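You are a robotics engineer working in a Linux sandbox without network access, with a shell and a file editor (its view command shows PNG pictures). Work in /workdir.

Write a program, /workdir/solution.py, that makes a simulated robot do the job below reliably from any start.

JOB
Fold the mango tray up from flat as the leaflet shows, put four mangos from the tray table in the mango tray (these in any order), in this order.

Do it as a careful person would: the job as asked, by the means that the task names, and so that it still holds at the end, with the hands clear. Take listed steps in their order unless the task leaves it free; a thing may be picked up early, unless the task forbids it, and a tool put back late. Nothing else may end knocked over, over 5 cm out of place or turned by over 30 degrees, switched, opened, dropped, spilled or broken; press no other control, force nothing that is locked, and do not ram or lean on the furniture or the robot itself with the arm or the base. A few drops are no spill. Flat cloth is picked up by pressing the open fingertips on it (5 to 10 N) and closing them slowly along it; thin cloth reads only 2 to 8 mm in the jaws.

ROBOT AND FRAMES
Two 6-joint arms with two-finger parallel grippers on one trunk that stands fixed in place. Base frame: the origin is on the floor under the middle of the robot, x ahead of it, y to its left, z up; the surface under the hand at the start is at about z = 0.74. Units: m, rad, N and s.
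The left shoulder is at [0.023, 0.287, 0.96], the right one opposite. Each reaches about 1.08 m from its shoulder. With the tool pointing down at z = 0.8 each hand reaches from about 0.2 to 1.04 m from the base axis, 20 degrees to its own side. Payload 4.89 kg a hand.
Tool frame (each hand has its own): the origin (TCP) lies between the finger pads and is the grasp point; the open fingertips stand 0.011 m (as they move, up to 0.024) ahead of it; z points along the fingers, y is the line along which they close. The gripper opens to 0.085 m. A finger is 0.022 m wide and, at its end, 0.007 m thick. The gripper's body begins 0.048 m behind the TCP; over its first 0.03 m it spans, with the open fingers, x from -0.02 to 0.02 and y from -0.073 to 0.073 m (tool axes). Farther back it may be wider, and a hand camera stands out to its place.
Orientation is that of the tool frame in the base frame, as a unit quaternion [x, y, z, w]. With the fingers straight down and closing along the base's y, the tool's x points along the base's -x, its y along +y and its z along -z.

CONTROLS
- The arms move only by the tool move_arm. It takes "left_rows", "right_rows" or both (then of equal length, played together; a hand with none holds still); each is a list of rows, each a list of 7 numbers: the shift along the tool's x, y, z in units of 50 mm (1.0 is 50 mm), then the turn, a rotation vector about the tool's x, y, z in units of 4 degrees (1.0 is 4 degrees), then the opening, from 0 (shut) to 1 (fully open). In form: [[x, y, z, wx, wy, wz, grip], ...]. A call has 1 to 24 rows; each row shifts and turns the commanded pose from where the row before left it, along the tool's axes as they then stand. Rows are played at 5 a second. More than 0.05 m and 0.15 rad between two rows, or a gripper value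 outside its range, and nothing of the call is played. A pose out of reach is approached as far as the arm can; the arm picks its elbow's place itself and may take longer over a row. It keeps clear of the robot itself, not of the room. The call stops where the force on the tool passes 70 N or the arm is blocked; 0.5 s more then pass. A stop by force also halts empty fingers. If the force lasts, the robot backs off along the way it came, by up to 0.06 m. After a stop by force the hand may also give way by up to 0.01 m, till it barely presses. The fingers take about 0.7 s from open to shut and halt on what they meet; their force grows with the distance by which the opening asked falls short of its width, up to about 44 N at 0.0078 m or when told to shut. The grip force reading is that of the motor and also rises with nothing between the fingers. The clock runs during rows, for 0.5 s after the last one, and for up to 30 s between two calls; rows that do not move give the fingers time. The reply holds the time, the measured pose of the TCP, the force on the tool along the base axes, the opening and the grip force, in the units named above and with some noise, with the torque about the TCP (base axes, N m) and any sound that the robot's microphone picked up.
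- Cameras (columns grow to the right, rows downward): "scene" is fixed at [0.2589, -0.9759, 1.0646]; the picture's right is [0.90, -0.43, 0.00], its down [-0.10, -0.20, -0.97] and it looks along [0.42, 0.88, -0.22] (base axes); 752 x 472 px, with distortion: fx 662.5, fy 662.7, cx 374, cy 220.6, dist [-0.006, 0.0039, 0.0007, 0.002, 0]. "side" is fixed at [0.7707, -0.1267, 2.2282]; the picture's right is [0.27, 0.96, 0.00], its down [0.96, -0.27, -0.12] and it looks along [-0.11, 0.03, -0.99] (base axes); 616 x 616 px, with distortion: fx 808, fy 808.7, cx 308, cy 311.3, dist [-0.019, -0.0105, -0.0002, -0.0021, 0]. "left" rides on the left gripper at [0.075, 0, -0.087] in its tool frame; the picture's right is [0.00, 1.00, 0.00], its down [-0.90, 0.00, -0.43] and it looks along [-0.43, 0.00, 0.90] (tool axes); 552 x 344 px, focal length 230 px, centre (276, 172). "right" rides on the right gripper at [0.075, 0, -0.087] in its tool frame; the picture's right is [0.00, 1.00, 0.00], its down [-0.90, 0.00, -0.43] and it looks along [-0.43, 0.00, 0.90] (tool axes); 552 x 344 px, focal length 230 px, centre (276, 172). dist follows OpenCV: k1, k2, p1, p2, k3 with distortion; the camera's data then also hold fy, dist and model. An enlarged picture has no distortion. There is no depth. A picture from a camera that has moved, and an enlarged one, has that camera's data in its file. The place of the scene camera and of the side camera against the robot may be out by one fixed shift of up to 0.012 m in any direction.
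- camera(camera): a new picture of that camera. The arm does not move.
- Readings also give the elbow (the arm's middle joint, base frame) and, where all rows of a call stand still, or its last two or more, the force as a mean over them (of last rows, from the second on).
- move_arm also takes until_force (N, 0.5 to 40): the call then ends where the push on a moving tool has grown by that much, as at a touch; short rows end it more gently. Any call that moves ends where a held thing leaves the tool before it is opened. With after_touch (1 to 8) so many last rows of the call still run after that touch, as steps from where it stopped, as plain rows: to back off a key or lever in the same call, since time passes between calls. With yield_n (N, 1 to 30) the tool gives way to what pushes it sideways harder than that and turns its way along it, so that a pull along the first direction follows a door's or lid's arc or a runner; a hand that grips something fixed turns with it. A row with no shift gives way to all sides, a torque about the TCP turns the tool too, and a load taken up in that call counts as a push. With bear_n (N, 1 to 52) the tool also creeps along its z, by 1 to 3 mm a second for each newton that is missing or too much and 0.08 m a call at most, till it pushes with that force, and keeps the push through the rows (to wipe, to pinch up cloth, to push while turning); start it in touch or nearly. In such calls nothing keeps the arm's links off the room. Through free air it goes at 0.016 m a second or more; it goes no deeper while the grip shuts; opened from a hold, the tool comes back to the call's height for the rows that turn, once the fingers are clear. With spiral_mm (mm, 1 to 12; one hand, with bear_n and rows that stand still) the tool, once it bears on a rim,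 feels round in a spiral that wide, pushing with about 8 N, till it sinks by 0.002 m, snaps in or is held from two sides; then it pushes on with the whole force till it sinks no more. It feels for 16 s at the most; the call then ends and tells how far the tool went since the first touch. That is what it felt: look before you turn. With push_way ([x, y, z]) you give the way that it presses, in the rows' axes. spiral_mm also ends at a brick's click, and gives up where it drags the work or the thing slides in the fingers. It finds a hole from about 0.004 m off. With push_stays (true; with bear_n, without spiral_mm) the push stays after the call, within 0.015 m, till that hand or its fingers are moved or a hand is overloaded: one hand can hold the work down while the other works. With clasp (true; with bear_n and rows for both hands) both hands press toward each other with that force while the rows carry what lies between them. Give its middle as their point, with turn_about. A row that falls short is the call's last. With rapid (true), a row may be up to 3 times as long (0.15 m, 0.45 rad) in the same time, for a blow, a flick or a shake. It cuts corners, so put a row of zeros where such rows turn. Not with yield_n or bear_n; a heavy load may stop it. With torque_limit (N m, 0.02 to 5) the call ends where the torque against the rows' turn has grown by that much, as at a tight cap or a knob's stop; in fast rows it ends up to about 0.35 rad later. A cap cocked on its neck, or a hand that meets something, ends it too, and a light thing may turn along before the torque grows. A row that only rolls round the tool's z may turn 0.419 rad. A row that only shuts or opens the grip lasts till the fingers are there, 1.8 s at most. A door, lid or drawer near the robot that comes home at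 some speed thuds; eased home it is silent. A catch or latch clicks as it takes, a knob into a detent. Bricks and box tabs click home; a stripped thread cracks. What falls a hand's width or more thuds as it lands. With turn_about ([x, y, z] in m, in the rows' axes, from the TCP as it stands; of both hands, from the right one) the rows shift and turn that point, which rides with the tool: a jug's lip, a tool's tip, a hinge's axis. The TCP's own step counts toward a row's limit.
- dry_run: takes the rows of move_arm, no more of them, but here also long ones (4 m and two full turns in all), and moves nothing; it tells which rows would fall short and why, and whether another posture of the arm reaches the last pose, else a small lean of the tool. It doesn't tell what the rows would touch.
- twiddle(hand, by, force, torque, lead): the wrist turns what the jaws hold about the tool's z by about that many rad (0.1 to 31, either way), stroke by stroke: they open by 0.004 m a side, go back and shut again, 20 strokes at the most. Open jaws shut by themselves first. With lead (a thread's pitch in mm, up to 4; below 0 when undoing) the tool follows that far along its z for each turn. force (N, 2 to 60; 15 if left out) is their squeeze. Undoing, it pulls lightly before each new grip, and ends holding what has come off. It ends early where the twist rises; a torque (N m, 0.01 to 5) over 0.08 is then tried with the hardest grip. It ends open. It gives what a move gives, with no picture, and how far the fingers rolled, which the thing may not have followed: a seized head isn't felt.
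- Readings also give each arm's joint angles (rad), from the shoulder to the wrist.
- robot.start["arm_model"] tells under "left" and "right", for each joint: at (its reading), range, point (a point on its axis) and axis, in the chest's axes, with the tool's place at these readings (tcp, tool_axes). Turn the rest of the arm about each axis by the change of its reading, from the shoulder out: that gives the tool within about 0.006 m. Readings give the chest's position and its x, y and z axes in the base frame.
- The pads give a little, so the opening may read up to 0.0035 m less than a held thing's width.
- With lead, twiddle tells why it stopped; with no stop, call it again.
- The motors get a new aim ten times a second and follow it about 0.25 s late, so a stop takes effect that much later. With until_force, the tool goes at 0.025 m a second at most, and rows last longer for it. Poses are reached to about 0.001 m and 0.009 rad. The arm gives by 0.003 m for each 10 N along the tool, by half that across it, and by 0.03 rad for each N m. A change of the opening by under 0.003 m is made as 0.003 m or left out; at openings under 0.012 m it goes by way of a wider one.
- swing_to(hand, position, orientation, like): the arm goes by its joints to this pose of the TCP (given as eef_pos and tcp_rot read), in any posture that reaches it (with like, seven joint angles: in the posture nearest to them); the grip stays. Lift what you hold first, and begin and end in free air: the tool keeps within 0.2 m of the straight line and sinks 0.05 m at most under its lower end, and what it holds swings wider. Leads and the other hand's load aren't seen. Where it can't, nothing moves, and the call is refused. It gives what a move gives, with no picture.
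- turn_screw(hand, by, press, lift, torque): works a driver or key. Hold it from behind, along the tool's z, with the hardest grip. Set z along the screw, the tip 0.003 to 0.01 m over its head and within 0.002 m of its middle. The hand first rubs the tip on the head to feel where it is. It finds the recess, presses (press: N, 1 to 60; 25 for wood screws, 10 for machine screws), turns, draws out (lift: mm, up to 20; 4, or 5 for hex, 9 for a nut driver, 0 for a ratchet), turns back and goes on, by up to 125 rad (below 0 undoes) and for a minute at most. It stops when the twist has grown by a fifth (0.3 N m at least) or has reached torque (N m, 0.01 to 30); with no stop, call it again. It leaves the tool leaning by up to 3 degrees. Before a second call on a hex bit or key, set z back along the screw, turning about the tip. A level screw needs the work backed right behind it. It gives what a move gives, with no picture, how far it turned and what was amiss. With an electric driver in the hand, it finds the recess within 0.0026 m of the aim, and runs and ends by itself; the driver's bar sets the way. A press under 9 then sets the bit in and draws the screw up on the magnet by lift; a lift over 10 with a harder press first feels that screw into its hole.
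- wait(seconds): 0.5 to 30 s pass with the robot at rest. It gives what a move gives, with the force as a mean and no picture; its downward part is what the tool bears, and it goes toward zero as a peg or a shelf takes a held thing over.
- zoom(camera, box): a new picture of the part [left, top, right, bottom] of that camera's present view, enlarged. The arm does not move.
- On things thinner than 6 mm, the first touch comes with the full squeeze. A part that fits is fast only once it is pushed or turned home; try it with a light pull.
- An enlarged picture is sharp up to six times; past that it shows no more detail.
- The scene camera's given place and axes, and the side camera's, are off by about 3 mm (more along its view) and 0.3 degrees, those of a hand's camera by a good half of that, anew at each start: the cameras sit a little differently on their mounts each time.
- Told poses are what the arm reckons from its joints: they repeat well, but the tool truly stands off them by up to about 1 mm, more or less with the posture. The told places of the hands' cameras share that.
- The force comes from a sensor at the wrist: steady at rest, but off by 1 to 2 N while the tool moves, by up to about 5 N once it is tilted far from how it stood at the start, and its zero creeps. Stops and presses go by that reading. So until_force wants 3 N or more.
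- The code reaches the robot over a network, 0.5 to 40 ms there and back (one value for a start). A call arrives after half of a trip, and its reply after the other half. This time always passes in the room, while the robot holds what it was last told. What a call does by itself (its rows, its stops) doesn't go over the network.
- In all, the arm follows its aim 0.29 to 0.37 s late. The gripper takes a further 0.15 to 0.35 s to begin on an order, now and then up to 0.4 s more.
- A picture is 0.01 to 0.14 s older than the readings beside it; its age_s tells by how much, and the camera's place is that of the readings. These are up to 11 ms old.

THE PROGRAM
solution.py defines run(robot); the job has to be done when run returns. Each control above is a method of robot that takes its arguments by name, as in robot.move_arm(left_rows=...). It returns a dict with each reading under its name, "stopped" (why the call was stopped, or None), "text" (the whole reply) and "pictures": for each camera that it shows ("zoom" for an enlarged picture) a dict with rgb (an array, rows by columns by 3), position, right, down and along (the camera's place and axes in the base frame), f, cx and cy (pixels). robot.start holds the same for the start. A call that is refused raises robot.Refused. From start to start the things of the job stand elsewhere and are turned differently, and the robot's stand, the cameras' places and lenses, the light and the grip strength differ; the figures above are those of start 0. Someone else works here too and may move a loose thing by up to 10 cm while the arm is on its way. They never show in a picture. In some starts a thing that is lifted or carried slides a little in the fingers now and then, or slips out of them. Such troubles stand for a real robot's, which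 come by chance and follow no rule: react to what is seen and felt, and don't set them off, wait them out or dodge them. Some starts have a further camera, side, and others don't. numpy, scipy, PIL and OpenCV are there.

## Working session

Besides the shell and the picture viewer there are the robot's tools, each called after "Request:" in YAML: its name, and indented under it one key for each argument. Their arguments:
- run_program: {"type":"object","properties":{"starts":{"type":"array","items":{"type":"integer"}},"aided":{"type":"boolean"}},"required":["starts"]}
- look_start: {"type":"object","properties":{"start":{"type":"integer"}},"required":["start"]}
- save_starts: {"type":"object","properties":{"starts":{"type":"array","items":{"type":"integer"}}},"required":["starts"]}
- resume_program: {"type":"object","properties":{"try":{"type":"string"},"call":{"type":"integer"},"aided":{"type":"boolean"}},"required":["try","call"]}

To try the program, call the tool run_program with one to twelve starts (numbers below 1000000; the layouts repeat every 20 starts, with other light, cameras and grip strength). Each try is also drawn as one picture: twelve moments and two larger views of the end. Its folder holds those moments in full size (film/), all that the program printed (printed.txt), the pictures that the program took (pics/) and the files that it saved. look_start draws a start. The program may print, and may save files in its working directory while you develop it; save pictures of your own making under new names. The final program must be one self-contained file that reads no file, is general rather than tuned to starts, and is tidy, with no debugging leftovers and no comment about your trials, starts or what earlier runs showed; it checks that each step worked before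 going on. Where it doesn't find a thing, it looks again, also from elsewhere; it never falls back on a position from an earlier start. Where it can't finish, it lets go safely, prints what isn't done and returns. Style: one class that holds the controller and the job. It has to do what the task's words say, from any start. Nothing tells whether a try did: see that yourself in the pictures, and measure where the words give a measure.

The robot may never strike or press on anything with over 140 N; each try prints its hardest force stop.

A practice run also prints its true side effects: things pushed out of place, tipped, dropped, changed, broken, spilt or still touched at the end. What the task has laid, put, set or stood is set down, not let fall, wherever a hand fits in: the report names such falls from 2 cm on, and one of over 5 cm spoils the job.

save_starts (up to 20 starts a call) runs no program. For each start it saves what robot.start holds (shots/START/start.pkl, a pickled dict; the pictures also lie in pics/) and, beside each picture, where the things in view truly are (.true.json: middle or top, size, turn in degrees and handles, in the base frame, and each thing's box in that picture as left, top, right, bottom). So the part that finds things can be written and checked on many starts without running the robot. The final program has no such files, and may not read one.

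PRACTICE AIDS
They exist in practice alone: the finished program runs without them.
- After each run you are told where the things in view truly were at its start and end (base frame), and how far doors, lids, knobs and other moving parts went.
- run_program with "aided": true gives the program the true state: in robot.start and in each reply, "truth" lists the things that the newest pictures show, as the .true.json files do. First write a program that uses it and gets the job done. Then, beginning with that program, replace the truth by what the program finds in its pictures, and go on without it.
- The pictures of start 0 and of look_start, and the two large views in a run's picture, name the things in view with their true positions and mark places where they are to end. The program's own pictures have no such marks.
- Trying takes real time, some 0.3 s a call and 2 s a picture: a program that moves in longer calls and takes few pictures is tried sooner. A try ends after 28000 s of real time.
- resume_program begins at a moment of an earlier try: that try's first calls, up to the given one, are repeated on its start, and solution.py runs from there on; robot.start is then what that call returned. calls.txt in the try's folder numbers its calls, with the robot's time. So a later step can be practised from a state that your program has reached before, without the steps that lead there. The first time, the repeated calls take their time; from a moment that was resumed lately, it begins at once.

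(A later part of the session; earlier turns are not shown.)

```bash
cd /workdir; cat dev/wrap.py; cat dev/exp.sh; cat dev/explib.py; ls runs | tail -20
```

```text
# ---------------- dev-only logging wrapper
import time as _time
np.set_printoptions(precision=1, suppress=True, linewidth=220)
_LOG = []
SNAP = True
def log(*a):
    with open('log.txt', 'a') as f: print(*a, file=f)
class Proxy:
    def __init__(s, r): s.r = r; s.start = r.start; s.Refused = r.Refused; s.n = 0; s.job = None; s.truth = r.start.get('truth'); s.t = 0
    def __getattr__(s, name):
        fn = getattr(s.r, name)
        def call(**kw):
            s.n += 1
            try: rep = fn(**kw)
            except s.Refused as e:
                log(f'  #{s.n} {name} REFUSED {e}'); raise
            s.t = rep.get('t', s.t)
            if rep.get('truth') and rep.get('pictures'): s.truth = rep['truth']
            j = s.job
            if 'left_eef_pos' in rep and name != 'camera' and name != 'zoom':
                keep = j.readings; j.readings = rep
                moved = [h for h in HAND.values() if f'{h}_rows' in kw]
                n = len(kw[moved[0] + '_rows']) if moved else 0
                log(f'  #{s.n} t{s.t:.0f} {name[:5]} n{n}', *[f"{h[0].upper() if h in moved else h[0]}{np.round(j.tips(h)*1000).astype(int)} F{np.round(j.force(h)).astype(int)} g{j.gap(h)*1000:.1f}/{rep[h+'_gripper_force']:.0f}" for h in HAND.values()],
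                    ('STOP ' + rep['stopped'][:90]) if rep['stopped'] else '', *[l for l in rep['text'].splitlines() if l.startswith('heard') or 'short' in l])
                j.readings = keep
            return rep
        return call
class Dev(MangoTrayJob):
    def __init__(s, robot):
        p = Proxy(robot); p.job = s
        if 'left_eef_pos' not in robot.start: p.start = robot.wait(seconds=0.5)
        super().__init__(p)
    def state(s):
        t = s.robot.truth
        if not t: return ''
        out = []
        for x in t:
            if x['name'] == 'mango tray': out.append(f"tray{np.round(s.in_tray(np.array(x['centre']))*1000).astype(int)} yaw{(x['yaw']-s.yaw)%180-90:.1f} tilt{x['tilt']}")
            elif x['name'] == 'mango': out.append(f"m{np.round(s.in_tray(np.array(x['centre']))*1000).astype(int)}@{(x['yaw']-s.yaw+90)%180-90:.0f}")
            elif 'now' in x: out.append(f"{''.join(w[0] for w in x['name'][11:].split())}={x['now']:.0f}")
        return ' '.join(sorted(out))
    def snap(s):
        if SNAP: s.robot.camera(camera='scene')
    def look(s, *h):
        super().look(*h); log(f'  look #{s.robot.n}', h)
    def fit_tray(s):
        ok = super().fit_tray()
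        log(f'  fit {ok} misfit {s.misfit([s.faces(v, s.shape) for v in s.views]):.3f} origin {np.round(s.origin*1000,1)} yaw {s.yaw:.1f}'); return ok
    def survey(s, *a):
        r = super().survey(*a)
        log(f'SURVEY #{s.robot.n} t{s.robot.t:.0f} stage {r}', s.state()); log('   mangos', *[f"{np.round(m['at']*1000).astype(int)}@{m['heading']:.0f} s{m['seen']:.2f} c{1000*s.clearance(m['at'],m['heading']):.0f}" for m in s.mangos()]); return r
    def confirm_tray(s):
        super().confirm_tray(); log('  confirm', s.state())
def _traced(name):
    base = getattr(MangoTrayJob, name)
    def f(s, *a, **k):
        log(f'{name} #{s.robot.n} t{s.robot.t:.0f}', *[np.round(x,3) if isinstance(x,np.ndarray) else x for x in a if not callable(x) and not isinstance(x, list)])
        try: return base(s, *a, **k)
        except RuntimeError as e:
            if not getattr(e, 'seen', 0): e.seen = 1; log(f'!! {name}: {e}'); s.snap(); log('   ', s.state())
            raise
    setattr(Dev, name, f)
for _n in ('raise_wall fold_ears square_walls fold_end lift_edge lower_fork lock_end hold_floor pick carry set_down put_back withdraw pack_one make_room').split():
    if hasattr(MangoTrayJob, _n): _traced(_n)
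def run(robot):
    t0 = _time.time(); j = Dev(robot)
    try: j.run()
    finally: log('END', j.robot.n, j.robot.t, f'real {_time.time()-t0:.0f}'); print(f't={j.robot.t:.0f} real {_time.time()-t0:.0f}')
#!/bin/bash
cat /workdir/dev/job.py /workdir/dev/wrap.py /workdir/dev/explib.py - > /workdir/solution.py

def resumed(robot, walls=True, ends=()):
    j = Dev(robot); j.table_felt = True
    j.scene = j.robot.camera(camera='scene')['pictures']['scene']
    t = [x for x in j.robot.truth if x['name'] == 'mango tray'][0]
    j.origin = np.array([*t['centre'][:2], 0.74]); j.yaw = t['yaw'] % 180 - 90
    if walls:
        j.shape.update({k: 87 for k in j.shape if k[0] != 'end'})
    for e in ends: j.shape['end', e] = (90, 90, 90)
    j.aim = {h: (*j.measured(h), min(1, j.gap(h) / FULL_GAP)) for h in HAND.values()}
    return j
def see(j, at, r=0.1, tag='', hand='left'):
    pic = j.scene; d = j.origin + j.axes @ np.array(at) - pic['position']; z = d @ pic['along']
    q = np.array([pic['cx'] + pic['f'] * (d @ pic['right']) / z, pic['cy'] + pic['f'] * (d @ pic['down']) / z])
    h, w = pic['rgb'].shape[:2]; k = r * pic['f'] / z
    j.robot.zoom(camera='scene', box=[int(b) for b in (max(0, q[0] - k), max(0, q[1] - k * h / w), min(w, q[0] + k), min(h, q[1] + k * h / w))])
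    e = hand[0]
    st = ' '.join(x for x in j.state().split() if x.split('=')[0] in (e + 'ow', e + 'wt', e + 'iw'))
    print(tag, st, np.round(j.tips(hand) * 1000), np.round(j.force(hand)), f'g{j.gap(hand)*1000:.1f}', j.clicks[1 if e == 'l' else -1])
014_start0
015_start0
016_start0
017_start0
018_start0
019_start0
020_start0
021_start0
022_start0
022_start16
023_start16
024_start16
025_start16
026_start16
027_start16
028_start16
029_start0
029_start13
029_start18
029_start5
```

```bash
cd /workdir; sed -n 308,540p dev/job.py
```

```text
                return self.origin + axes[:, :2] @ change[:2], self.yaw + 250 * change[2]

            simplex = np.vstack([np.zeros(3), reach * np.eye(3)])
            best = minimize(lambda change: -self.agreement(faces, *place(change)), np.zeros(3), method="Nelder-Mead",
                            options={"initial_simplex": simplex, "xatol": 3e-4, "fatol": np.inf, "maxfev": 120})
            self.origin, self.yaw = place(best.x)
        return self.misfit(faces) < 0.2

    def misfit(self, faces):
        """The share of wrong pixels in bands just inside and just outside the tray's outline."""
        right = wrong = 0
        for view, own in zip(self.views, faces):
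            mask = (self.silhouette(view, own, self.origin, self.yaw) > 0.5).astype(np.uint8)
            depth = cv2.distanceTransform(mask, cv2.DIST_L2, 3) - cv2.distanceTransform(1 - mask, cv2.DIST_L2, 3)
            height = view["eye"][2] - self.origin[2]
            beyond = np.abs(depth) * height / view["f"] - (0.003 + 0.01 * height)
            votes = (np.sign(depth) * view["card"])[(beyond > 0) & (beyond < 0.012)]
            right, wrong = right + (votes > 0.5).sum(), wrong + (votes < -0.5).sum()
        return 2 * wrong / (right + wrong) if right > 1000 else 1.0

    def search_tray(self, reach, swing):
        """Try a grid of places and turns round the present estimate and refine the best."""
        points = []
        for outline in self.panels(self.shape):
            first, second = outline[1] - outline[0], outline[-1] - outline[0]
            shares = [(np.arange(count) + 0.5) / count
                      for count in (round(np.linalg.norm(edge) / 0.022) for edge in (first, second))]
            points += [outline[0] + a * first + b * second for a in shares[0] for b in shares[1]]
        steps = np.arange(-reach, reach + 0.001, 0.015)
        origins = self.origin + np.array([(x, y, 0) for x in steps for y in steps])
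        yaws = self.yaw + np.arange(-swing, swing + 1, 6)
        scores = [sum(self.card_at(view, origins[:, None] + np.array(points) @ self.turn(Z, yaw).T).sum(axis=1)
                      for view in self.views) for yaw in yaws]
        turn, place = np.unravel_index(np.argmax(scores), np.shape(scores))
        self.origin, self.yaw = origins[place], yaws[turn]
        return self.fit_tray()

    def overview(self, x, y, spread=0.2):
        """Look down with both hands, from either side of a place on the table."""
        tool = np.diag([-1.0, 1.0, -1.0])
        self.attempt({hand: [(np.array([np.clip(x, 0.38, 0.74), y + end * spread, self.origin[2] + 0.32]), tool, 0.0)]
                      for end, hand in HAND.items()}, rest=1)
        self.resync()
        self.look()

    def survey(self, stages=({},)):
        """Find the tray from above. Returns which of the given stages it has reached."""
        origin, yaw = self.origin, self.yaw
        for dx, dy in ((0, 0), (-0.12, 0.08), (0.12, -0.08)):
            self.overview(origin[0] - 0.04 + dx, origin[1] + dy)
            for reach in (0, 0.15, 0.33):
                self.origin, self.yaw = origin, yaw
                if reach:
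                    self.search_tray(reach, 48)
                start, fits = (self.origin, self.yaw), []
                for stage, angles in enumerate(stages):
                    self.origin, self.yaw = start
                    self.shape.update(angles)
                    if self.fit_tray():
                        faces = [self.faces(view, self.shape) for view in self.views]
                        fits.append((self.agreement(faces, self.origin, self.yaw), stage, self.origin, self.yaw))
                if fits:
                    _, stage, self.origin, self.yaw = max(fits)
                    self.shape.update(stages[stage])
                    return stage
        self.origin, self.yaw = origin, yaw
        raise RuntimeError("the tray is not to be seen")

    def confirm_tray(self):
        """Look once more from close by, in case the tray has been moved."""
        origin, yaw = self.origin, self.yaw
        self.look()
        if not self.fit_tray() or np.linalg.norm(self.origin - origin) > 0.01 or abs(self.yaw - yaw) > 3:
            self.origin, self.yaw = origin, yaw
            raise RuntimeError("the tray is not where it was")

    # ------------------------------------------------------------------ finding mangos

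    def mangos_in(self, view):
        """Mangos by their yellow nets: place and heading in tray axes, and how much is seen."""
        count, labels = cv2.connectedComponents(view["net"])
        found = []
        for label in range(1, count):
            pixels = np.argwhere(labels == label)[:, ::-1]
            rays = np.column_stack([(pixels - view["centre"]) / view["f"], np.ones(len(pixels))]) @ view["axes"]
            if len(pixels) < 60 or rays[:, 2].max() > -0.1:
                continue
            depths = (self.origin[2] + MANGO_Z - view["eye"][2]) / rays[:, 2]
            areas = (depths / view["f"]) ** 2 / np.linalg.norm(rays, axis=1)
            points = self.in_tray(view["eye"] + rays * depths[:, None])
            pieces = max(1, int(areas.sum() / NET_AREA + 0.45))
            order = np.argsort(points @ np.linalg.eigh(np.cov(points.T, aweights=areas))[1][:, -1])
            piece = np.minimum(np.cumsum(areas[order]) / areas.sum() * pieces, pieces - 0.5).astype(int)
            for own in (order[piece == index] for index in range(pieces)):
                centre = np.average(points[own], axis=0, weights=areas[own])
                sight = centre - self.in_tray(view["eye"])
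                across = points[own] - np.outer(points[own] @ sight, sight) / (sight @ sight)
                axis = np.linalg.eigh(np.cov(across.T, aweights=areas[own]))[1][:, -1]
                axis = axis - sight * axis[2] / sight[2]
                heading = (np.degrees(np.arctan2(axis[1], axis[0])) + self.yaw + 90) % 180 - 90 - self.yaw
                if areas[own].sum() > 0.25 * NET_AREA and np.linalg.norm(centre) < 0.7:
                    found.append({"at": centre[:2], "heading": heading, "seen": areas[own].sum() / NET_AREA,
                                  "span": np.percentile(points[own, 1], (1, 99)),
                                  "range": np.linalg.norm(sight)})
        return found

    def mangos(self):
        """Each mango in the latest pictures once, from the view that shows it best."""
        found = []
        sightings = [mango for view in self.views for mango in self.mangos_in(view)]
        for mango in sorted(sightings, key=lambda mango: mango["range"] + max(0, 0.8 - mango["seen"])):
            if all(np.linalg.norm(mango["at"] - other["at"]) > 0.042 for other in found):
                found.append(mango)
        return found

    @staticmethod
    def is_packed(mango):
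        return abs(mango["at"][0]) < WALL_X and abs(mango["at"][1]) < INSIDE_Y

    def core(self, at, heading):
        """Points along a mango's axis; its body lies within MANGO_RADIUS of them."""
        return at + np.outer(np.linspace(-1, 1, 5), self.polar(MANGO_CORE, heading))

    # ------------------------------------------------------------------ handling mangos

    def detour(self, start, goal, height, **options):
        """A path between tray points that keeps on the robot's side of the leaflet."""
        ahead = np.array(self.polar(1, -self.yaw))
        corners = [point - ahead * max(0.0, point @ ahead - 0.07) for point in (np.asarray(start), np.asarray(goal))]
        return [self.pose(*point, height, **options)
                for point, corner in ((corners[0], start), (corners[1], goal))
                if np.linalg.norm(point - corner) > 0.03 and np.linalg.norm(np.subtract(goal, start)) > 0.15]

    def pick(self, mango):
        """Grip a mango across its middle and lift it. Returns the hand and its heading."""
        hand = HAND[1 if mango["at"] @ self.polar(1, 90 - self.yaw) > 0 else -1]
        for _ in range(4):
            over = self.pose(*mango["at"], 0.15, gap=FULL_GAP, roll=mango["heading"])
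            self.travel({hand: self.detour(self.tips(hand)[:2], mango["at"], 0.25, gap=FULL_GAP) + [over]})
            self.look(hand)
            loose = [other for other in self.mangos() if not self.is_packed(other)]
            nearest = min(loose, key=lambda other: np.linalg.norm(other["at"] - mango["at"]), default=None)
            if nearest is None or np.linalg.norm(nearest["at"] - mango["at"]) > 0.16:
                raise RuntimeError("a mango is not where it was")
            settled = np.linalg.norm(nearest["at"] - mango["at"]) < 0.02 and nearest["seen"] > 0.75
            mango = nearest
            if settled:
                break
        else:
            raise RuntimeError("a mango cannot be seen whole")
        above, around = (self.pose(*mango["at"], z, gap=0.08, roll=mango["heading"]) for z in (0.068, 0.021))
        self.move({hand: [above]})
        self.move({hand: [around]}, guard=6)
        for gap in (0.053, 0.048, 0.043):
            self.grip(hand, gap)
            if self.gap(hand) > gap + 0.002:
                break
        else:
            self.grip(hand, FULL_GAP)
            raise RuntimeError("the jaws closed on nothing")
        self.move({hand: [self.shifted(hand, Z * 0.01), self.shifted(hand, Z * (CARRY - self.tips(hand)[2]))]}, step=0.03)
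        return hand, mango["heading"]

    def holds(self, hand):
        return self.gap(hand) > self.aim[hand][2] * FULL_GAP + 0.0015

    def carry(self, hand, at, **options):
        grip, gap = self.aim[hand][2], self.gap(hand)
        path = self.detour(self.tips(hand)[:2], at, CARRY, gap=gap, roll=options.get("roll", 0))
        path.append(self.pose(*at, CARRY, gap=gap, **options))
        self.travel({hand: [(position, tool, grip) for position, tool, _ in path]})
        if not self.holds(hand):
            raise RuntimeError("a mango slipped out of the jaws")

    def set_down(self, hand, at, floor, lean=0.0, roll=0.0):
        """Lower the held mango till it bears, open a little and draw the fingers out."""
        grip, gap = self.aim[hand][2], self.gap(hand)
        x, y = at[0], at[1] - 0.008 * np.sin(np.radians(lean))
        above, below = (self.pose(x, y, floor + z, lean, gap, roll)[:2] + (grip,) for z in (0.085, 0.008))
        self.move({hand: [above]})
        self.attempt({hand: [below]}, guard=5)
        if self.holds(hand) and self.tips(hand)[2] > floor + 0.034:
            self.move({hand: [self.shifted(hand, Z * (CARRY - self.tips(hand)[2]))]})
            raise RuntimeError("a mango met something on its way down")
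        self.grip(hand, gap + 0.009)
        position, tool, grip = self.aim[hand]
        self.attempt({hand: [(position - tool[:, 2] * back, tool, grip) for back in (0.015, 0.03, 0.05, 0.11)]})

    def clearance(self, at, heading):
        """Room between a mango and all that the card and the fingers still have to sweep."""
        boxes = [(WALL_X + WALL_HEIGHT + 0.003, 0.219), (0.18, 0.03)]
        core = self.core(at, heading)
        if self.shape["end", 1 if at[1] > 0 else -1][0] < 90:
            boxes += [(WALL_X, FLAP_TIP + 0.005), (0.016, FLAP_TIP + 0.032)]
        return min(np.linalg.norm(np.maximum(np.abs(core) - box, 0), axis=1).min() for box in boxes) - MANGO_RADIUS

    def free_spot(self, mango):
        """The nearest place for a mango where there is bare table all round."""
        steps = np.arange(-0.22, 0.221, 0.01)
        shifts = sorted(((x, y) for x in steps for y in steps), key=lambda shift: np.hypot(*shift))
        ring = np.array([self.polar(radius, angle) for radius in (0.03, 0.06) for angle in range(0, 360, 30)])
        for at in mango["at"] + np.array(shifts):
            if self.clearance(at, mango["heading"]) < 0.025:
                continue
            spots = (self.core(at, mango["heading"])[:, None] + ring).reshape(-1, 2)
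            points = self.origin + spots @ self.axes[:, :2].T
            bare = np.any([self.card_at(view, points) < -0.5 for view in self.views], axis=0)
            own = np.linalg.norm(spots[:, None] - self.core(mango["at"], mango["heading"]), axis=2).min(axis=1) < 0.045
            if np.mean(bare | own) > 0.93:
                return at
        raise RuntimeError("there is no free place for a mango that lies in the way")

    def make_room(self):
        """Set aside every mango that lies in the way of the folding."""
        for _ in range(2 * MANGOS):
            blockers = [mango for mango in self.mangos() if self.clearance(mango["at"], mango["heading"]) < 0.002]
            if not blockers:
                return
            spot = self.free_spot(blockers[0])
            hand, heading = self.pick(blockers[0])
            self.carry(hand, spot, roll=heading)
            self.set_down(hand, spot, 0.0, roll=heading)
            self.survey()
        raise RuntimeError("a mango stays in the way")

    def next_slot(self, packed, end):
        """Where the next mango goes, as (y, lean): the ends first, leaning clear of the wall."""
        spans = sorted(tuple(mango["span"]) for mango in packed)
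        bounds = [-INSIDE_Y, *np.ravel(spans), INSIDE_Y]
        gaps = list(zip(bounds[::2], bounds[1::2]))
        for near in (end, -end):
            low, high = gaps[-1 if near > 0 else 0]
            if high - low > 0.08:
```

```bash
cd /workdir; wc -l runs/029_*/log.txt; grep -n -v '^  #' runs/029_start0/log.txt | cut -c1-260
```

```text
  265 runs/029_start0/log.txt
  206 runs/029_start13/log.txt
  144 runs/029_start18/log.txt
  225 runs/029_start5/log.txt
  840 total
1:  fit True misfit 0.000 origin [588.7 -69.3 740. ] yaw 8.1
3:  look #3 ()
4:  fit True misfit 0.000 origin [589.  -68.8 740. ] yaw 8.2
5:SURVEY #3 t3 stage 0 lbe=0 lfe=0 liw=0 low=0 lwt=0 m[  1 434  25]@-22 m[ 110 -404   25]@-35 m[-119 -361   25]@-35 m[145 326  25]@35 rbe=0 rfe=0 riw=0 row=0 rwt=0 tray[-1  0  1] yaw-0.2 tilt0
6:   mangos [-114 -367]@-40 s1.03 c49 [  1 435]@-21 s0.96 c73 [151 332]@36 s0.98 c26 [ 119 -412]@-40 s0.91 c70
7:make_room #3 t3
8:raise_wall #3 t3 1 0
9:hold_floor #3 t3 right (-0.035, -0.025) -30 (-8, None, 38) left (0.164, -0.015, 0)
11:  look #6 ()
12:  fit True misfit 0.000 origin [588.6 -68.7 740. ] yaw 8.3
13:  confirm bw=0 fw=0 lbe=0 low=0 m[  2 434  25]@-22 m[ 110 -404   25]@-35 m[-119 -361   25]@-35 m[146 326  25]@35 rbe=0 rfe=0 riw=0 row=0 rwt=0 tray[-1  0  1] yaw-0.3 tilt0
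20:lift_edge #12 t19 left [1. 0. 0.] 0.14500000000000002 0.0685 22 76
29:withdraw #20 t37
33:  look #25 ()
34:  fit True misfit 0.169 origin [588.6 -68.9 740. ] yaw 8.3
35:  fit False misfit 0.238 origin [588.5 -69.2 740. ] yaw 8.3
36:  fit False misfit 0.260 origin [588.3 -68.9 740. ] yaw 8.4
37:  fit False misfit 0.243 origin [588.3 -69.  740. ] yaw 8.3
38:  fit True misfit 0.156 origin [588.2 -69.4 740. ] yaw 8.4
39:  fit True misfit 0.000 origin [589.2 -68.7 740. ] yaw 8.4
40:SURVEY #25 t43 stage 5 lbe=-37 lfe=0 liw=-0 low=0 lwt=-0 m[  2 434  25]@-22 m[ 109 -404   25]@-35 m[-120 -361   25]@-35 m[146 326  25]@35 rbe=-37 rfe=0 riw=-0 row=0 rwt=-0 tray[-1  0  1] yaw-0.4 tilt0
41:   mangos [-115 -367]@-40 s1.03 c49 [  2 435]@-22 s0.96 c73 [152 331]@35 s0.96 c26 [ 118 -412]@-40 s0.91 c70
42:make_room #25 t43
43:raise_wall #25 t43 -1 0
44:hold_floor #25 t43 right (0.035, -0.025) -30 (8, None, 38) left (-0.164, -0.015, 0)
46:  look #28 ()
47:  fit True misfit 0.001 origin [587.8 -68.6 740. ] yaw 8.3
48:  confirm bw=84 fw=0 lbe=-37 lfe=0 low=0 m[  3 434  25]@-22 m[ 111 -405   25]@-35 m[-118 -361   25]@-35 m[147 326  25]@35 rbe=-37 rfe=0 riw=-0 row=0 rwt=-0 tray[0 0 1] yaw-0.3 tilt0
54:lift_edge #33 t55 left [-1. -0. -0.] 0.14500000000000002 0.0685 22 76
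63:withdraw #41 t72
67:  look #46 ()
68:  fit False misfit 0.613 origin [625.4 -61.4 740. ] yaw 16.2
69:  fit False misfit 0.602 origin [624.3 -60.8 740. ] yaw 15.8
70:  fit False misfit 0.434 origin [600.2 -67.3 740. ] yaw 10.4
71:  fit False misfit 0.321 origin [591.7 -68.7 740. ] yaw 8.6
72:  fit False misfit 0.309 origin [591.1 -68.5 740. ] yaw 8.5
73:  fit True misfit 0.012 origin [589.3 -68.2 740. ] yaw 8.2
74:SURVEY #46 t76 stage 5 lbe=-37 lfe=-35 liw=-0 low=0 lwt=-0 m[  1 434  25]@-22 m[ 110 -405   25]@-35 m[-119 -362   25]@-35 m[145 326  25]@35 rbe=-37 rfe=-35 riw=-0 row=0 rwt=-0 tray[-1 -1  2] yaw-0.2 tilt0
75:   mangos [-114 -368]@-40 s1.03 c49 [  1 435]@-21 s0.97 c73 [151 332]@36 s0.98 c26 [ 124 -414]@-52 s0.79 c71
76:make_room #46 t76
77:fold_ears #46 t76 -1 0
78:hold_floor #46 t76 left (0.0, 0.045) 10 (None, None, 25) right (0.0, -0.2, 0)
80:  look #49 ()
81:  fit True misfit 0.019 origin [586.7 -70.4 740. ] yaw 8.4
82:  confirm bw=84 fw=83 lbe=-37 lfe=-35 low=0 m[  5 435  25]@-22 m[ 112 -403   25]@-35 m[-117 -359   25]@-35 m[149 327  25]@35 rbe=-37 rfe=-35 riw=-0 row=0 rwt=-0 tray[1 1 2] yaw-0.4 tilt0
93:withdraw #59 t105
97:  look #64 ()
98:  fit True misfit 0.072 origin [589.9 -69.1 740. ] yaw 8.1
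99:  fit True misfit 0.034 origin [589.6 -68.3 740. ] yaw 8.1
100:  fit True misfit 0.048 origin [589.6 -68.2 740. ] yaw 8.2
101:  fit True misfit 0.029 origin [589.6 -68.2 740. ] yaw 8.2
102:  fit True misfit 0.007 origin [590.  -68.1 740. ] yaw 8.3
103:  fit True misfit 0.007 origin [589.7 -67.6 740. ] yaw 8.2
104:SURVEY #64 t110 stage 5 lbe=-37 lfe=-36 liw=-0 low=0 lwt=-0 m[  0 433  25]@-22 m[ 110 -405   25]@-35 m[-119 -362   25]@-35 m[144 325  25]@35 rbe=86 rfe=86 riw=0 row=0 rwt=0 tray[-2 -1  2] yaw-0.2 tilt0
105:   mangos [-114 -368]@-40 s1.03 c50 [  0 434]@-21 s0.97 c71 [150 331]@37 s0.98 c24 [ 119 -413]@-40 s0.92 c71
106:make_room #64 t110
107:fold_ears #64 t110 1 0
108:hold_floor #64 t110 right (0.0, -0.045) -10 (None, None, 25) left (0.0, 0.2, 0)
110:  look #67 ()
111:  fit True misfit 0.017 origin [588.2 -67.6 740. ] yaw 8.0
112:  confirm bw=83 fw=83 lbe=-37 lfe=-36 liw=-0 low=0 lwt=-0 m[  0 433  25]@-22 m[ 112 -405   25]@-35 m[-117 -363   25]@-35 m[145 326  25]@35 rbe=86 rfe=86 row=0 tray[ 0 -1  2] yaw-0.0 tilt0
123:square_walls #77 t137 left 1
130:withdraw #83 t147
134:  look #88 ()
135:  fit True misfit 0.105 origin [589.9 -67.7 740. ] yaw 8.1
136:  fit True misfit 0.043 origin [589.8 -68.4 740. ] yaw 8.1
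137:  fit True misfit 0.073 origin [589.9 -68.4 740. ] yaw 8.1
138:  fit True misfit 0.053 origin [589.8 -69.2 740. ] yaw 8.2
139:  fit True misfit 0.005 origin [589.9 -68.6 740. ] yaw 8.1
140:  fit True misfit 0.005 origin [589.7 -68.3 740. ] yaw 8.2
141:SURVEY #88 t152 stage 5 lbe=84 lfe=83 liw=-0 low=0 lwt=-0 m[  0 434  25]@-22 m[ 110 -404   25]@-35 m[-119 -361   25]@-35 m[144 326  25]@35 rbe=85 rfe=86 riw=0 row=0 rwt=0 tray[-1 -1  1] yaw-0.2 tilt0
142:   mangos [-114 -367]@-40 s1.03 c49 [  0 435]@-21 s0.97 c73 [151 332]@37 s0.98 c25 [ 118 -412]@-40 s0.91 c70
143:make_room #88 t152
144:fold_end #88 t152 1 0
145:hold_floor #88 t152 right (0.0, -0.045) -10 (None, -4, 36) left (0.0, 0.3085, -90)
147:  look #91 ()
148:  fit True misfit 0.014 origin [583.6 -70.1 740. ] yaw 7.9
149:  confirm bw=85 fw=82 lbe=84 lfe=83 liw=-0 low=0 lwt=-0 m[  4 435  25]@-22 m[ 118 -403   25]@-35 m[-111 -361   25]@-35 m[149 328  25]@35 rbe=85 rfe=86 row=0 tray[5 0 1] yaw0.1 tilt0
154:lift_edge #95 t163 left [0. 1. 0.] 0.2905 0.069 15 64
163:lower_fork #103 t185 left
165:!! lower_fork: stopped in row 15 (left hand): the force on the tool passed its limit at 73 N (the readings are from after the stop); the commanded pose is now the measured one
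166:    bw=82 fw=80 lbe=96 lfe=98 liw=78 low=91 lwt=30 m[  4 434  25]@-22 m[ 118 -403   25]@-35 m[-111 -361   25]@-35 m[149 327  25]@35 rbe=85 rfe=86 row=0 tray[ 6 -2  1] yaw0.1 tilt0
167:put_back #105 t189
168:withdraw #105 t189
172:  look #110 ()
173:  fit False misfit 0.191 origin [596.5 -75.2 740. ] yaw 7.9
174:  fit False misfit 0.197 origin [596.7 -76.5 740. ] yaw 8.0
175:  fit True misfit 0.133 origin [596.3 -79.  740. ] yaw 8.4
176:  fit True misfit 0.105 origin [594.9 -72.2 740. ] yaw 8.4
177:  fit False misfit 0.263 origin [589.7 -32.8 740. ] yaw 8.0
178:SURVEY #110 t196 stage 3 lbe=84 lfe=83 liw=46 low=50 lwt=22 m[ -3 438  25]@-22 m[ 104 -400   25]@-35 m[-125 -356   25]@-35 m[141 330  25]@35 rbe=85 rfe=86 riw=0 row=0 rwt=0 tray[-3 -1  1] yaw0.6 tilt0
179:   mangos [-120 -362]@-40 s1.03 c49 [ -3 439]@-22 s0.97 c77 [147 336]@36 s0.98 c23 [ 112 -408]@-41 s0.91 c65
180:make_room #110 t196
181:fold_end #110 t196 1 3
182:hold_floor #110 t196 right (0.0, -0.045) -10 (None, -4, 36) left (0.0, 0.3085, 0)
184:  look #113 ()
185:  fit True misfit 0.175 origin [583.9 -75.1 740. ] yaw 8.3
186:!! hold_floor: the tray is not where it was
187:    bw=82 fw=80 lbe=84 lfe=83 liw=46 low=50 lwt=22 m[ -3 438  25]@-22 m[ 104 -400   25]@-35 m[-125 -356   25]@-35 m[141 330  25]@35 rbe=85 rfe=86 row=0 tray[-3 -1  1] yaw0.6 tilt0
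188:put_back #114 t198
189:withdraw #114 t198
193:  look #119 ()
194:  fit False misfit 0.226 origin [595.1 -75.  740. ] yaw 8.2
195:  fit False misfit 0.223 origin [595.2 -76.5 740. ] yaw 8.2
196:  fit True misfit 0.148 origin [594.9 -79.4 740. ] yaw 8.5
197:  fit True misfit 0.098 origin [593.3 -72.3 740. ] yaw 8.6
198:  fit False misfit 0.284 origin [588.3 -33.1 740. ] yaw 8.5
199:SURVEY #119 t203 stage 3 lbe=84 lfe=83 liw=46 low=50 lwt=22 m[  1 438  25]@-23 m[ 104 -401   25]@-36 m[-125 -356   25]@-36 m[144 329  25]@34 rbe=85 rfe=86 riw=0 row=0 rwt=0 tray[-2 -2  1] yaw0.4 tilt0
200:   mangos [-120 -362]@-41 s1.03 c49 [  1 439]@-21 s0.96 c77 [150 335]@37 s0.98 c26 [ 112 -408]@-41 s0.91 c65
201:make_room #119 t203
202:fold_end #119 t203 1 3
203:hold_floor #119 t203 right (0.0, -0.045) -10 (None, -4, 36) left (0.0, 0.3085, 0)
205:  look #122 ()
206:  fit True misfit 0.180 origin [583.5 -75.2 740. ] yaw 8.5
207:!! hold_floor: the tray is not where it was
208:    bw=82 fw=80 lbe=84 lfe=83 liw=46 low=50 lwt=22 m[  1 438  25]@-23 m[ 104 -401   25]@-36 m[-125 -356   25]@-36 m[144 329  25]@34 rbe=85 rfe=86 row=0 tray[-2 -2  1] yaw0.4 tilt0
209:put_back #123 t205
210:withdraw #123 t205
214:  look #128 ()
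215:  fit False misfit 0.225 origin [595.4 -75.7 740. ] yaw 8.1
216:  fit False misfit 0.224 origin [595.4 -76.8 740. ] yaw 8.2
217:  fit True misfit 0.153 origin [595.2 -78.5 740. ] yaw 8.5
218:  fit True misfit 0.104 origin [593.7 -72.7 740. ] yaw 8.7
219:  fit False misfit 0.287 origin [588.6 -33.4 740. ] yaw 8.3
220:SURVEY #128 t210 stage 3 lbe=84 lfe=83 liw=46 low=50 lwt=22 m[  1 439  25]@-23 m[ 103 -401   25]@-36 m[-126 -355   25]@-36 m[144 330  25]@34 rbe=85 rfe=86 riw=0 row=0 rwt=0 tray[-2 -1  1] yaw0.3 tilt0
221:   mangos [-121 -361]@-41 s1.03 c49 [  1 439]@-22 s0.96 c77 [150 335]@37 s0.98 c26 [ 111 -408]@-42 s0.92 c64
222:make_room #128 t210
223:fold_end #128 t210 1 3
224:hold_floor #128 t210 right (0.0, -0.045) -10 (None, -4, 36) left (0.0, 0.3085, 0)
226:  look #131 ()
227:  fit True misfit 0.176 origin [583.9 -75.5 740. ] yaw 8.4
228:!! hold_floor: the tray is not where it was
229:    bw=82 fw=80 lbe=84 lfe=83 liw=46 low=50 lwt=22 m[  1 439  25]@-23 m[ 103 -401   25]@-36 m[-126 -355   25]@-36 m[144 330  25]@34 rbe=85 rfe=86 row=0 tray[-2 -1  1] yaw0.3 tilt0
230:put_back #132 t212
231:withdraw #132 t212
235:  look #137 ()
236:  fit False misfit 0.228 origin [595.7 -75.8 740. ] yaw 8.0
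237:  fit False misfit 0.223 origin [595.6 -76.4 740. ] yaw 8.1
238:  fit True misfit 0.156 origin [595.6 -79.2 740. ] yaw 8.5
239:  fit True misfit 0.094 origin [593.5 -72.1 740. ] yaw 8.6
240:  fit False misfit 0.281 origin [588.5 -32.4 740. ] yaw 8.3
241:SURVEY #137 t217 stage 3 lbe=84 lfe=83 liw=46 low=50 lwt=22 m[  0 438  25]@-23 m[ 104 -401   25]@-36 m[-125 -356   25]@-36 m[143 329  25]@34 rbe=85 rfe=86 riw=0 row=0 rwt=0 tray[-2 -2  1] yaw0.4 tilt0
242:   mangos [-120 -362]@-41 s1.03 c49 [  0 439]@-20 s0.97 c77 [150 335]@36 s0.98 c26 [ 111 -408]@-40 s0.92 c65
243:make_room #137 t217
244:fold_end #137 t217 1 3
245:hold_floor #137 t217 right (0.0, -0.045) -10 (None, -4, 36) left (0.0, 0.3085, 0)
247:  look #140 ()
248:  fit True misfit 0.183 origin [583.5 -74.8 740. ] yaw 8.3
249:!! hold_floor: the tray is not where it was
250:    bw=82 fw=80 lbe=84 lfe=83 liw=46 low=50 lwt=22 m[  0 438  25]@-23 m[ 104 -401   25]@-36 m[-125 -356   25]@-36 m[143 329  25]@34 rbe=85 rfe=86 row=0 tray[-2 -2  1] yaw0.4 tilt0
251:put_back #141 t219
252:withdraw #141 t219
256:  look #146 ()
257:  fit False misfit 0.226 origin [595.2 -76.1 740. ] yaw 8.2
258:  fit False misfit 0.221 origin [595.2 -76.9 740. ] yaw 8.1
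259:  fit True misfit 0.152 origin [595.1 -79.1 740. ] yaw 8.5
260:  fit True misfit 0.095 origin [593.5 -72.1 740. ] yaw 8.6
261:  fit False misfit 0.285 origin [588.7 -33.6 740. ] yaw 8.4
262:SURVEY #146 t224 stage 3 lbe=84 lfe=83 liw=46 low=50 lwt=22 m[  0 438  25]@-23 m[ 104 -401   25]@-36 m[-125 -356   25]@-36 m[143 329  25]@34 rbe=85 rfe=86 riw=0 row=0 rwt=0 tray[-2 -2  1] yaw0.4 tilt0
263:   mangos [-120 -363]@-41 s1.03 c49 [  0 439]@-21 s0.96 c77 [150 335]@36 s0.98 c25 [ 112 -409]@-40 s0.92 c66
264:withdraw #146 t224
265:END 146 224.1 real 589
```

```bash
cd /workdir; sed -n 143,178p runs/029_start0/log.txt | cut -c1-230; echo ======13; grep -n 'fold_end' runs/029_start13/log.txt | head -3; sed -n '/^fold_end/,$p' runs/029_start13/log.txt | cut -c1-230 | head -80
```

```text
make_room #88 t152
fold_end #88 t152 1 0
hold_floor #88 t152 right (0.0, -0.045) -10 (None, -4, 36) left (0.0, 0.3085, -90)
  #89 t155 move_ n11 L[  0 307  95] F[-1  0  0] g0.0/36 R[  0 -44  95] F[1 0 0] g0.0/35 
  look #91 ()
  fit True misfit 0.014 origin [583.6 -70.1 740. ] yaw 7.9
  confirm bw=85 fw=82 lbe=84 lfe=83 liw=-0 low=0 lwt=-0 m[  4 435  25]@-22 m[ 118 -403   25]@-35 m[-111 -361   25]@-35 m[149 328  25]@35 rbe=85 rfe=86 row=0 tray[5 0 1] yaw0.1 tilt0
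  #92 t160 move_ n3 L[  0 309   3] F[-1 -1  0] g0.0/35 R[  0 -45   9] F[1 0 0] g0.0/35 
  #93 t161 move_ n4 L[  0 309   0] F[1 1 2] g0.0/35 R[  0 -45   3] F[-7 -1 22] g0.0/33 
  #94 t162 move_ n2 l[  0 309   0] F[0 1 2] g0.0/35 R[  0 -45   3] F[-11  -3  32] g0.0/34 
  #95 t163 move_ n1 l[  0 309   0] F[0 1 2] g0.0/36 R[  0 -45   3] F[-11  -4  35] g0.0/34 
lift_edge #95 t163 left [0. 1. 0.] 0.2905 0.069 15 64
  #96 t165 move_ n4 L[ -1 302   0] F[ 1 10  3] g0.0/34 r[  0 -45   3] F[-12  -4  35] g0.0/34 
  #97 t166 move_ n1 L[ -1 302   0] F[-1 13  3] g0.0/34 r[  0 -45   3] F[-11  -4  34] g0.0/34 
  #98 t166 move_ n1 L[ -1 302   0] F[ 1 15  3] g0.0/34 r[  0 -45   3] F[-11  -4  34] g0.0/34 
  #99 t171 move_ n18 L[ -1 273  84] F[0 0 0] g0.0/35 r[  1 -45   3] F[-8 -6 33] g0.0/34 
  #100 t174 move_ n13 L[ -1 303   8] F[1 1 0] g0.0/35 r[  1 -45   3] F[-9 -6 34] g0.0/33 
  #101 t180 move_ n20 L[  1 135  94] F[-1  0  4] g28.1/0 r[  1 -45   3] F[-8 -5 34] g0.0/34 
  #102 t181 move_ n4 L[  0 268  69] F[ 0 -1  4] g28.1/0 r[  1 -45   3] F[-8 -5 34] g0.0/34 
  #103 t185 move_ n15 L[  1 149  79] F[-1  2  5] g28.4/0 r[  1 -45   3] F[-8 -5 34] g0.0/34 
lower_fork #103 t185 left
  #104 t189 move_ n15 L[-11 137  41] F[-3  5  8] g38.3/8 r[  2 -46   4] F[-5 -2 12] g0.0/35 STOP stopped in row 15 (left hand): the force on the tool passed its limit at 73 N (the reading
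!! lower_fork: stopped in row 15 (left hand): the force on the tool passed its limit at 73 N (the readings are from after the stop); the commanded pose is now the measured one
    bw=82 fw=80 lbe=96 lfe=98 liw=78 low=91 lwt=30 m[  4 434  25]@-22 m[ 118 -403   25]@-35 m[-111 -361   25]@-35 m[149 327  25]@35 rbe=85 rfe=86 row=0 tray[ 6 -2  1] yaw0.1 tilt0
put_back #105 t189
withdraw #105 t189
  #106 t190 move_ n4 L[-11 137 114] F[-1  0  1] g31.7/0 r[  2 -46   4] F[0 0 1] g0.0/35 STOP stopped in row 4 (left hand): the held thing left the tool; the commanded pose is now the 
  #107 t193 move_ n4 l[-11 137 114] F[-1  0  1] g31.7/0 R[  1 -45 149] F[-1  0 -1] g0.0/36 
  #108 t196 move_ n6 L[-13 204 297] F[1 1 0] g0.0/36 R[ -68 -192  297] F[ 0  1 -1] g0.0/36 
  look #110 ()
  fit False misfit 0.191 origin [596.5 -75.2 740. ] yaw 7.9
  fit False misfit 0.197 origin [596.7 -76.5 740. ] yaw 8.0
  fit True misfit 0.133 origin [596.3 -79.  740. ] yaw 8.4
  fit True misfit 0.105 origin [594.9 -72.2 740. ] yaw 8.4
  fit False misfit 0.263 origin [589.7 -32.8 740. ] yaw 8.0
SURVEY #110 t196 stage 3 lbe=84 lfe=83 liw=46 low=50 lwt=22 m[ -3 438  25]@-22 m[ 104 -400   25]@-35 m[-125 -356   25]@-35 m[141 330  25]@35 rbe=85 rfe=86 riw=0 row=0 rwt=0 tray[-3 -1  1] yaw0.6 tilt0
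======13
144:fold_end #88 t151 1 0
fold_end #88 t151 1 0
hold_floor #88 t151 right (0.0, -0.045) -10 (None, -4, 36) left (0.0, 0.3085, -90)
  #89 t156 move_ n15 L[ -2 307  96] F[-1  0  0] g0.0/25 R[  1 -45  95] F[ 0 -1  0] g0.0/27 
  look #91 ()
  fit True misfit 0.008 origin [572.2 -52.9 740. ] yaw -26.2
  confirm bw=84 fw=86 lbe=84 lfe=84 liw=-0 low=0 lwt=-0 m[ 146 -371   25]@48 m[ 300 -267   25]@21 m[-159  269   25]@22 m[-21 441  25]@29 rbe=86 rfe=86 row=0 tray[2 1 1] yaw0.2 tilt0
  #92 t161 move_ n3 L[  0 309   3] F[0 0 0] g0.0/25 R[  1 -45   9] F[0 0 0] g0.0/26 
  #93 t162 move_ n4 L[  0 309   0] F[1 1 4] g0.0/25 R[  1 -45   4] F[-3 -5 24] g0.0/23 
  #94 t163 move_ n1 l[  0 309   0] F[2 1 4] g0.0/25 R[  1 -45   4] F[-5 -7 31] g0.0/24 
  #95 t164 move_ n1 l[  0 309   0] F[1 1 4] g0.0/25 R[  1 -45   4] F[-6 -5 36] g0.0/23 
lift_edge #95 t164 left [0. 1. 0.] 0.2905 0.069 15 64
  #96 t165 move_ n4 L[ -1 303   0] F[ 0 11  3] g0.0/23 r[  1 -45   4] F[-6 -5 36] g0.0/23 
  #97 t166 move_ n1 L[  0 303   0] F[-1 14  3] g0.0/23 r[  1 -45   4] F[-6 -5 36] g0.0/22 
  #98 t171 move_ n18 L[  0 273  83] F[-1  0 -1] g0.0/25 r[  1 -46   4] F[-6 -5 36] g0.0/23 
  #99 t174 move_ n13 L[  1 303   7] F[1 0 0] g0.0/25 r[  1 -46   4] F[-6 -5 36] g0.0/23 
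  #100 t179 move_ n20 L[  1 136  96] F[0 2 1] g28.1/0 r[  1 -46   4] F[-4 -4 35] g0.0/23 
  #101 t180 move_ n4 L[  1 268  70] F[0 1 0] g28.1/0 r[  1 -46   4] F[-4 -5 36] g0.0/23 
  #102 t184 move_ n15 L[  1 149  80] F[0 3 2] g28.4/0 r[  1 -46   4] F[-4 -4 36] g0.0/23 
lower_fork #102 t184 left
  #103 t187 move_ n15 L[-19 134  25] F[ 5  2 14] g52.8/12 r[  1 -46   4] F[-4 -4 36] g0.0/24 
  #104 t189 move_ n3 l[-20 134  22] F[ 4  2 15] g52.5/10 R[  1 -46  94] F[-1 -1 -1] g0.0/27 
lock_end #104 t189 left 1
  #105 t195 move_ n3 L[-20 134  21] F[ 4  3 13] g52.1/10 r[  1 -46  94] F[ 0 -1 -1] g0.0/27 
  #106 t196 move_ n3 L[-20 134  21] F[ 4  3 13] g51.5/10 r[  1 -46  94] F[-1 -1  0] g0.0/26 
  #107 t203 move_ n3 L[-21 134  21] F[1 0 0] g50.8/10 r[  1 -46  94] F[-1 -1  0] g0.0/26 
  #108 t209 move_ n3 L[-21 133  21] F[1 0 0] g50.8/10 r[  1 -46  94] F[-1 -2 -1] g0.0/27 
  #109 t210 move_ n3 L[-21 133  21] F[1 0 1] g50.8/10 r[  1 -46  94] F[-1 -1  0] g0.0/26 
  #110 t216 move_ n3 L[-21 133  21] F[1 0 1] g50.8/10 r[  1 -46  94] F[-1 -1 -1] g0.0/26 
  #111 t222 move_ n3 L[-21 133  22] F[0 0 2] g50.8/10 r[  1 -46  94] F[-1 -1 -1] g0.0/26 
  #112 t224 move_ n3 L[-21 134  22] F[1 0 0] g50.8/10 r[  1 -46  94] F[-1 -1  0] g0.0/26 
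  #113 t230 move_ n3 L[-21 134  22] F[0 1 1] g50.8/10 r[  1 -46  94] F[-1 -1  0] g0.0/27 
  #114 t236 move_ n3 L[-21 134  22] F[0 1 1] g50.2/10 r[  1 -46  94] F[-1 -1 -1] g0.0/26 
  #115 t237 move_ n3 L[-21 134  22] F[1 1 2] g50.2/11 r[  1 -46  94] F[-1 -1  0] g0.0/27 
  #116 t243 move_ n3 L[-21 134  22] F[0 0 0] g50.2/10 r[  1 -46  94] F[-1 -1  0] g0.0/26 
  #117 t249 move_ n3 L[-21 133  22] F[0 0 1] g50.2/10 r[  1 -46  94] F[-1 -1  0] g0.0/27 
  #118 t250 move_ n3 L[-21 133  22] F[0 2 1] g50.2/10 r[  1 -46  94] F[-1 -1  0] g0.0/26 
  #119 t256 move_ n3 L[-21 133  22] F[-1  2  1] g50.2/11 r[  1 -46  94] F[-1 -1 -1] g0.0/27 
  #120 t262 move_ n3 L[-21 133  22] F[0 1 0] g50.2/11 r[  1 -46  94] F[-1 -1 -1] g0.0/26 
  #121 t263 move_ n3 L[-21 133  22] F[-1  1  2] g50.2/11 r[  1 -46  94] F[-1 -1  0] g0.0/27 
  #122 t269 move_ n3 L[-21 133  22] F[-2  1  2] g50.2/11 r[  1 -46  94] F[-1 -1  0] g0.0/27 
  #123 t275 move_ n3 L[-21 133  22] F[-1  1  1] g50.2/11 r[  1 -46  94] F[-1 -1 -1] g0.0/26 
  #124 t277 move_ n3 L[-21 133  22] F[-1  1  3] g50.2/11 r[  1 -46  94] F[-1 -1 -1] g0.0/27 
  #125 t283 move_ n3 L[-21 133  22] F[-2  1  3] g50.2/10 r[  1 -46  94] F[-1 -2 -1] g0.0/27 
  #126 t289 move_ n3 L[-21 133  22] F[-2  1  2] g49.5/11 r[  1 -46  94] F[-1 -1  0] g0.0/27 
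  #127 t290 move_ n3 L[-21 133  22] F[-1  1  2] g49.5/10 r[  1 -46  94] F[-1 -1  0] g0.0/27 
  #128 t296 move_ n3 L[-21 133  22] F[-2  1  3] g49.5/11 r[  1 -46  94] F[-1 -1  0] g0.0/26 
  #129 t302 move_ n3 L[-21 134  22] F[-1  1  3] g49.5/10 r[  1 -46  94] F[-1 -1  0] g0.0/27 
  #130 t303 move_ n3 L[-21 134  22] F[0 1 1] g49.5/11 r[  1 -46  94] F[-1 -1  0] g0.0/27 
  #131 t309 move_ n3 L[-21 134  22] F[-1  1  2] g49.5/10 r[  1 -46  94] F[-1 -1  0] g0.0/27 
  #132 t315 move_ n3 L[-21 134  22] F[-2  1  3] g49.5/11 r[  1 -46  94] F[-1 -1  0] g0.0/27 
  #133 t316 move_ n3 L[-21 134  22] F[-2  1  4] g49.5/10 r[  1 -46  94] F[-1 -1  0] g0.0/26 
  #134 t323 move_ n3 L[-21 134  22] F[0 1 0] g49.5/10 r[  1 -46  94] F[ 0 -1  0] g0.0/26 
!! lock_end: the tabs did not click home
    bw=86 fw=86 lbe=90 lfe=90 liw=64 low=89 lwt=98 m[ 146 -372   25]@48 m[ 300 -268   25]@21 m[-159  268   25]@22 m[-21 440  25]@29 rbe=86 rfe=86 row=0 tray[-6 -2  2] yaw-2.8 tilt0
  #136 t327 move_ n2 l[-21 134  22] F[0 1 0] g49.5/11 R[  1 -45   4] F[-2 -2  4] g0.0/27 
put_back #136 t327
  #137 t329 move_ n3 L[-24 134 117] F[ 0  1 -2] g33.3/0 r[  1 -45   4] F[-1  0  2] g0.0/26 STOP stopped in row 3 (left hand): the held thing left the tool; the commanded pose is now the 
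!! put_back: stopped in row 3 (left hand): the held thing left the tool; the commanded pose is now the measured one
    bw=84 fw=86 lbe=84 lfe=84 liw=37 low=51 lwt=58 m[ 146 -372   25]@48 m[ 300 -268   25]@21 m[-159  268   25]@22 m[-21 440  25]@29 rbe=85 rfe=86 row=0 tray[-7 -3  1] yaw-0.8 tilt0
withdraw #138 t329
  #139 t330 move_ n2 L[-24 134 149] F[ 0  0 -1] g32.3/0 r[  1 -45   4] F[-1  0  1] g0.0/27 
  #140 t331 move_ n4 l[-24 133 150] F[-1  0 -1] g32.3/0 R[  1 -46 150] F[ 0 -1 -1] g0.0/27 
END 140 331.0 real 804
```

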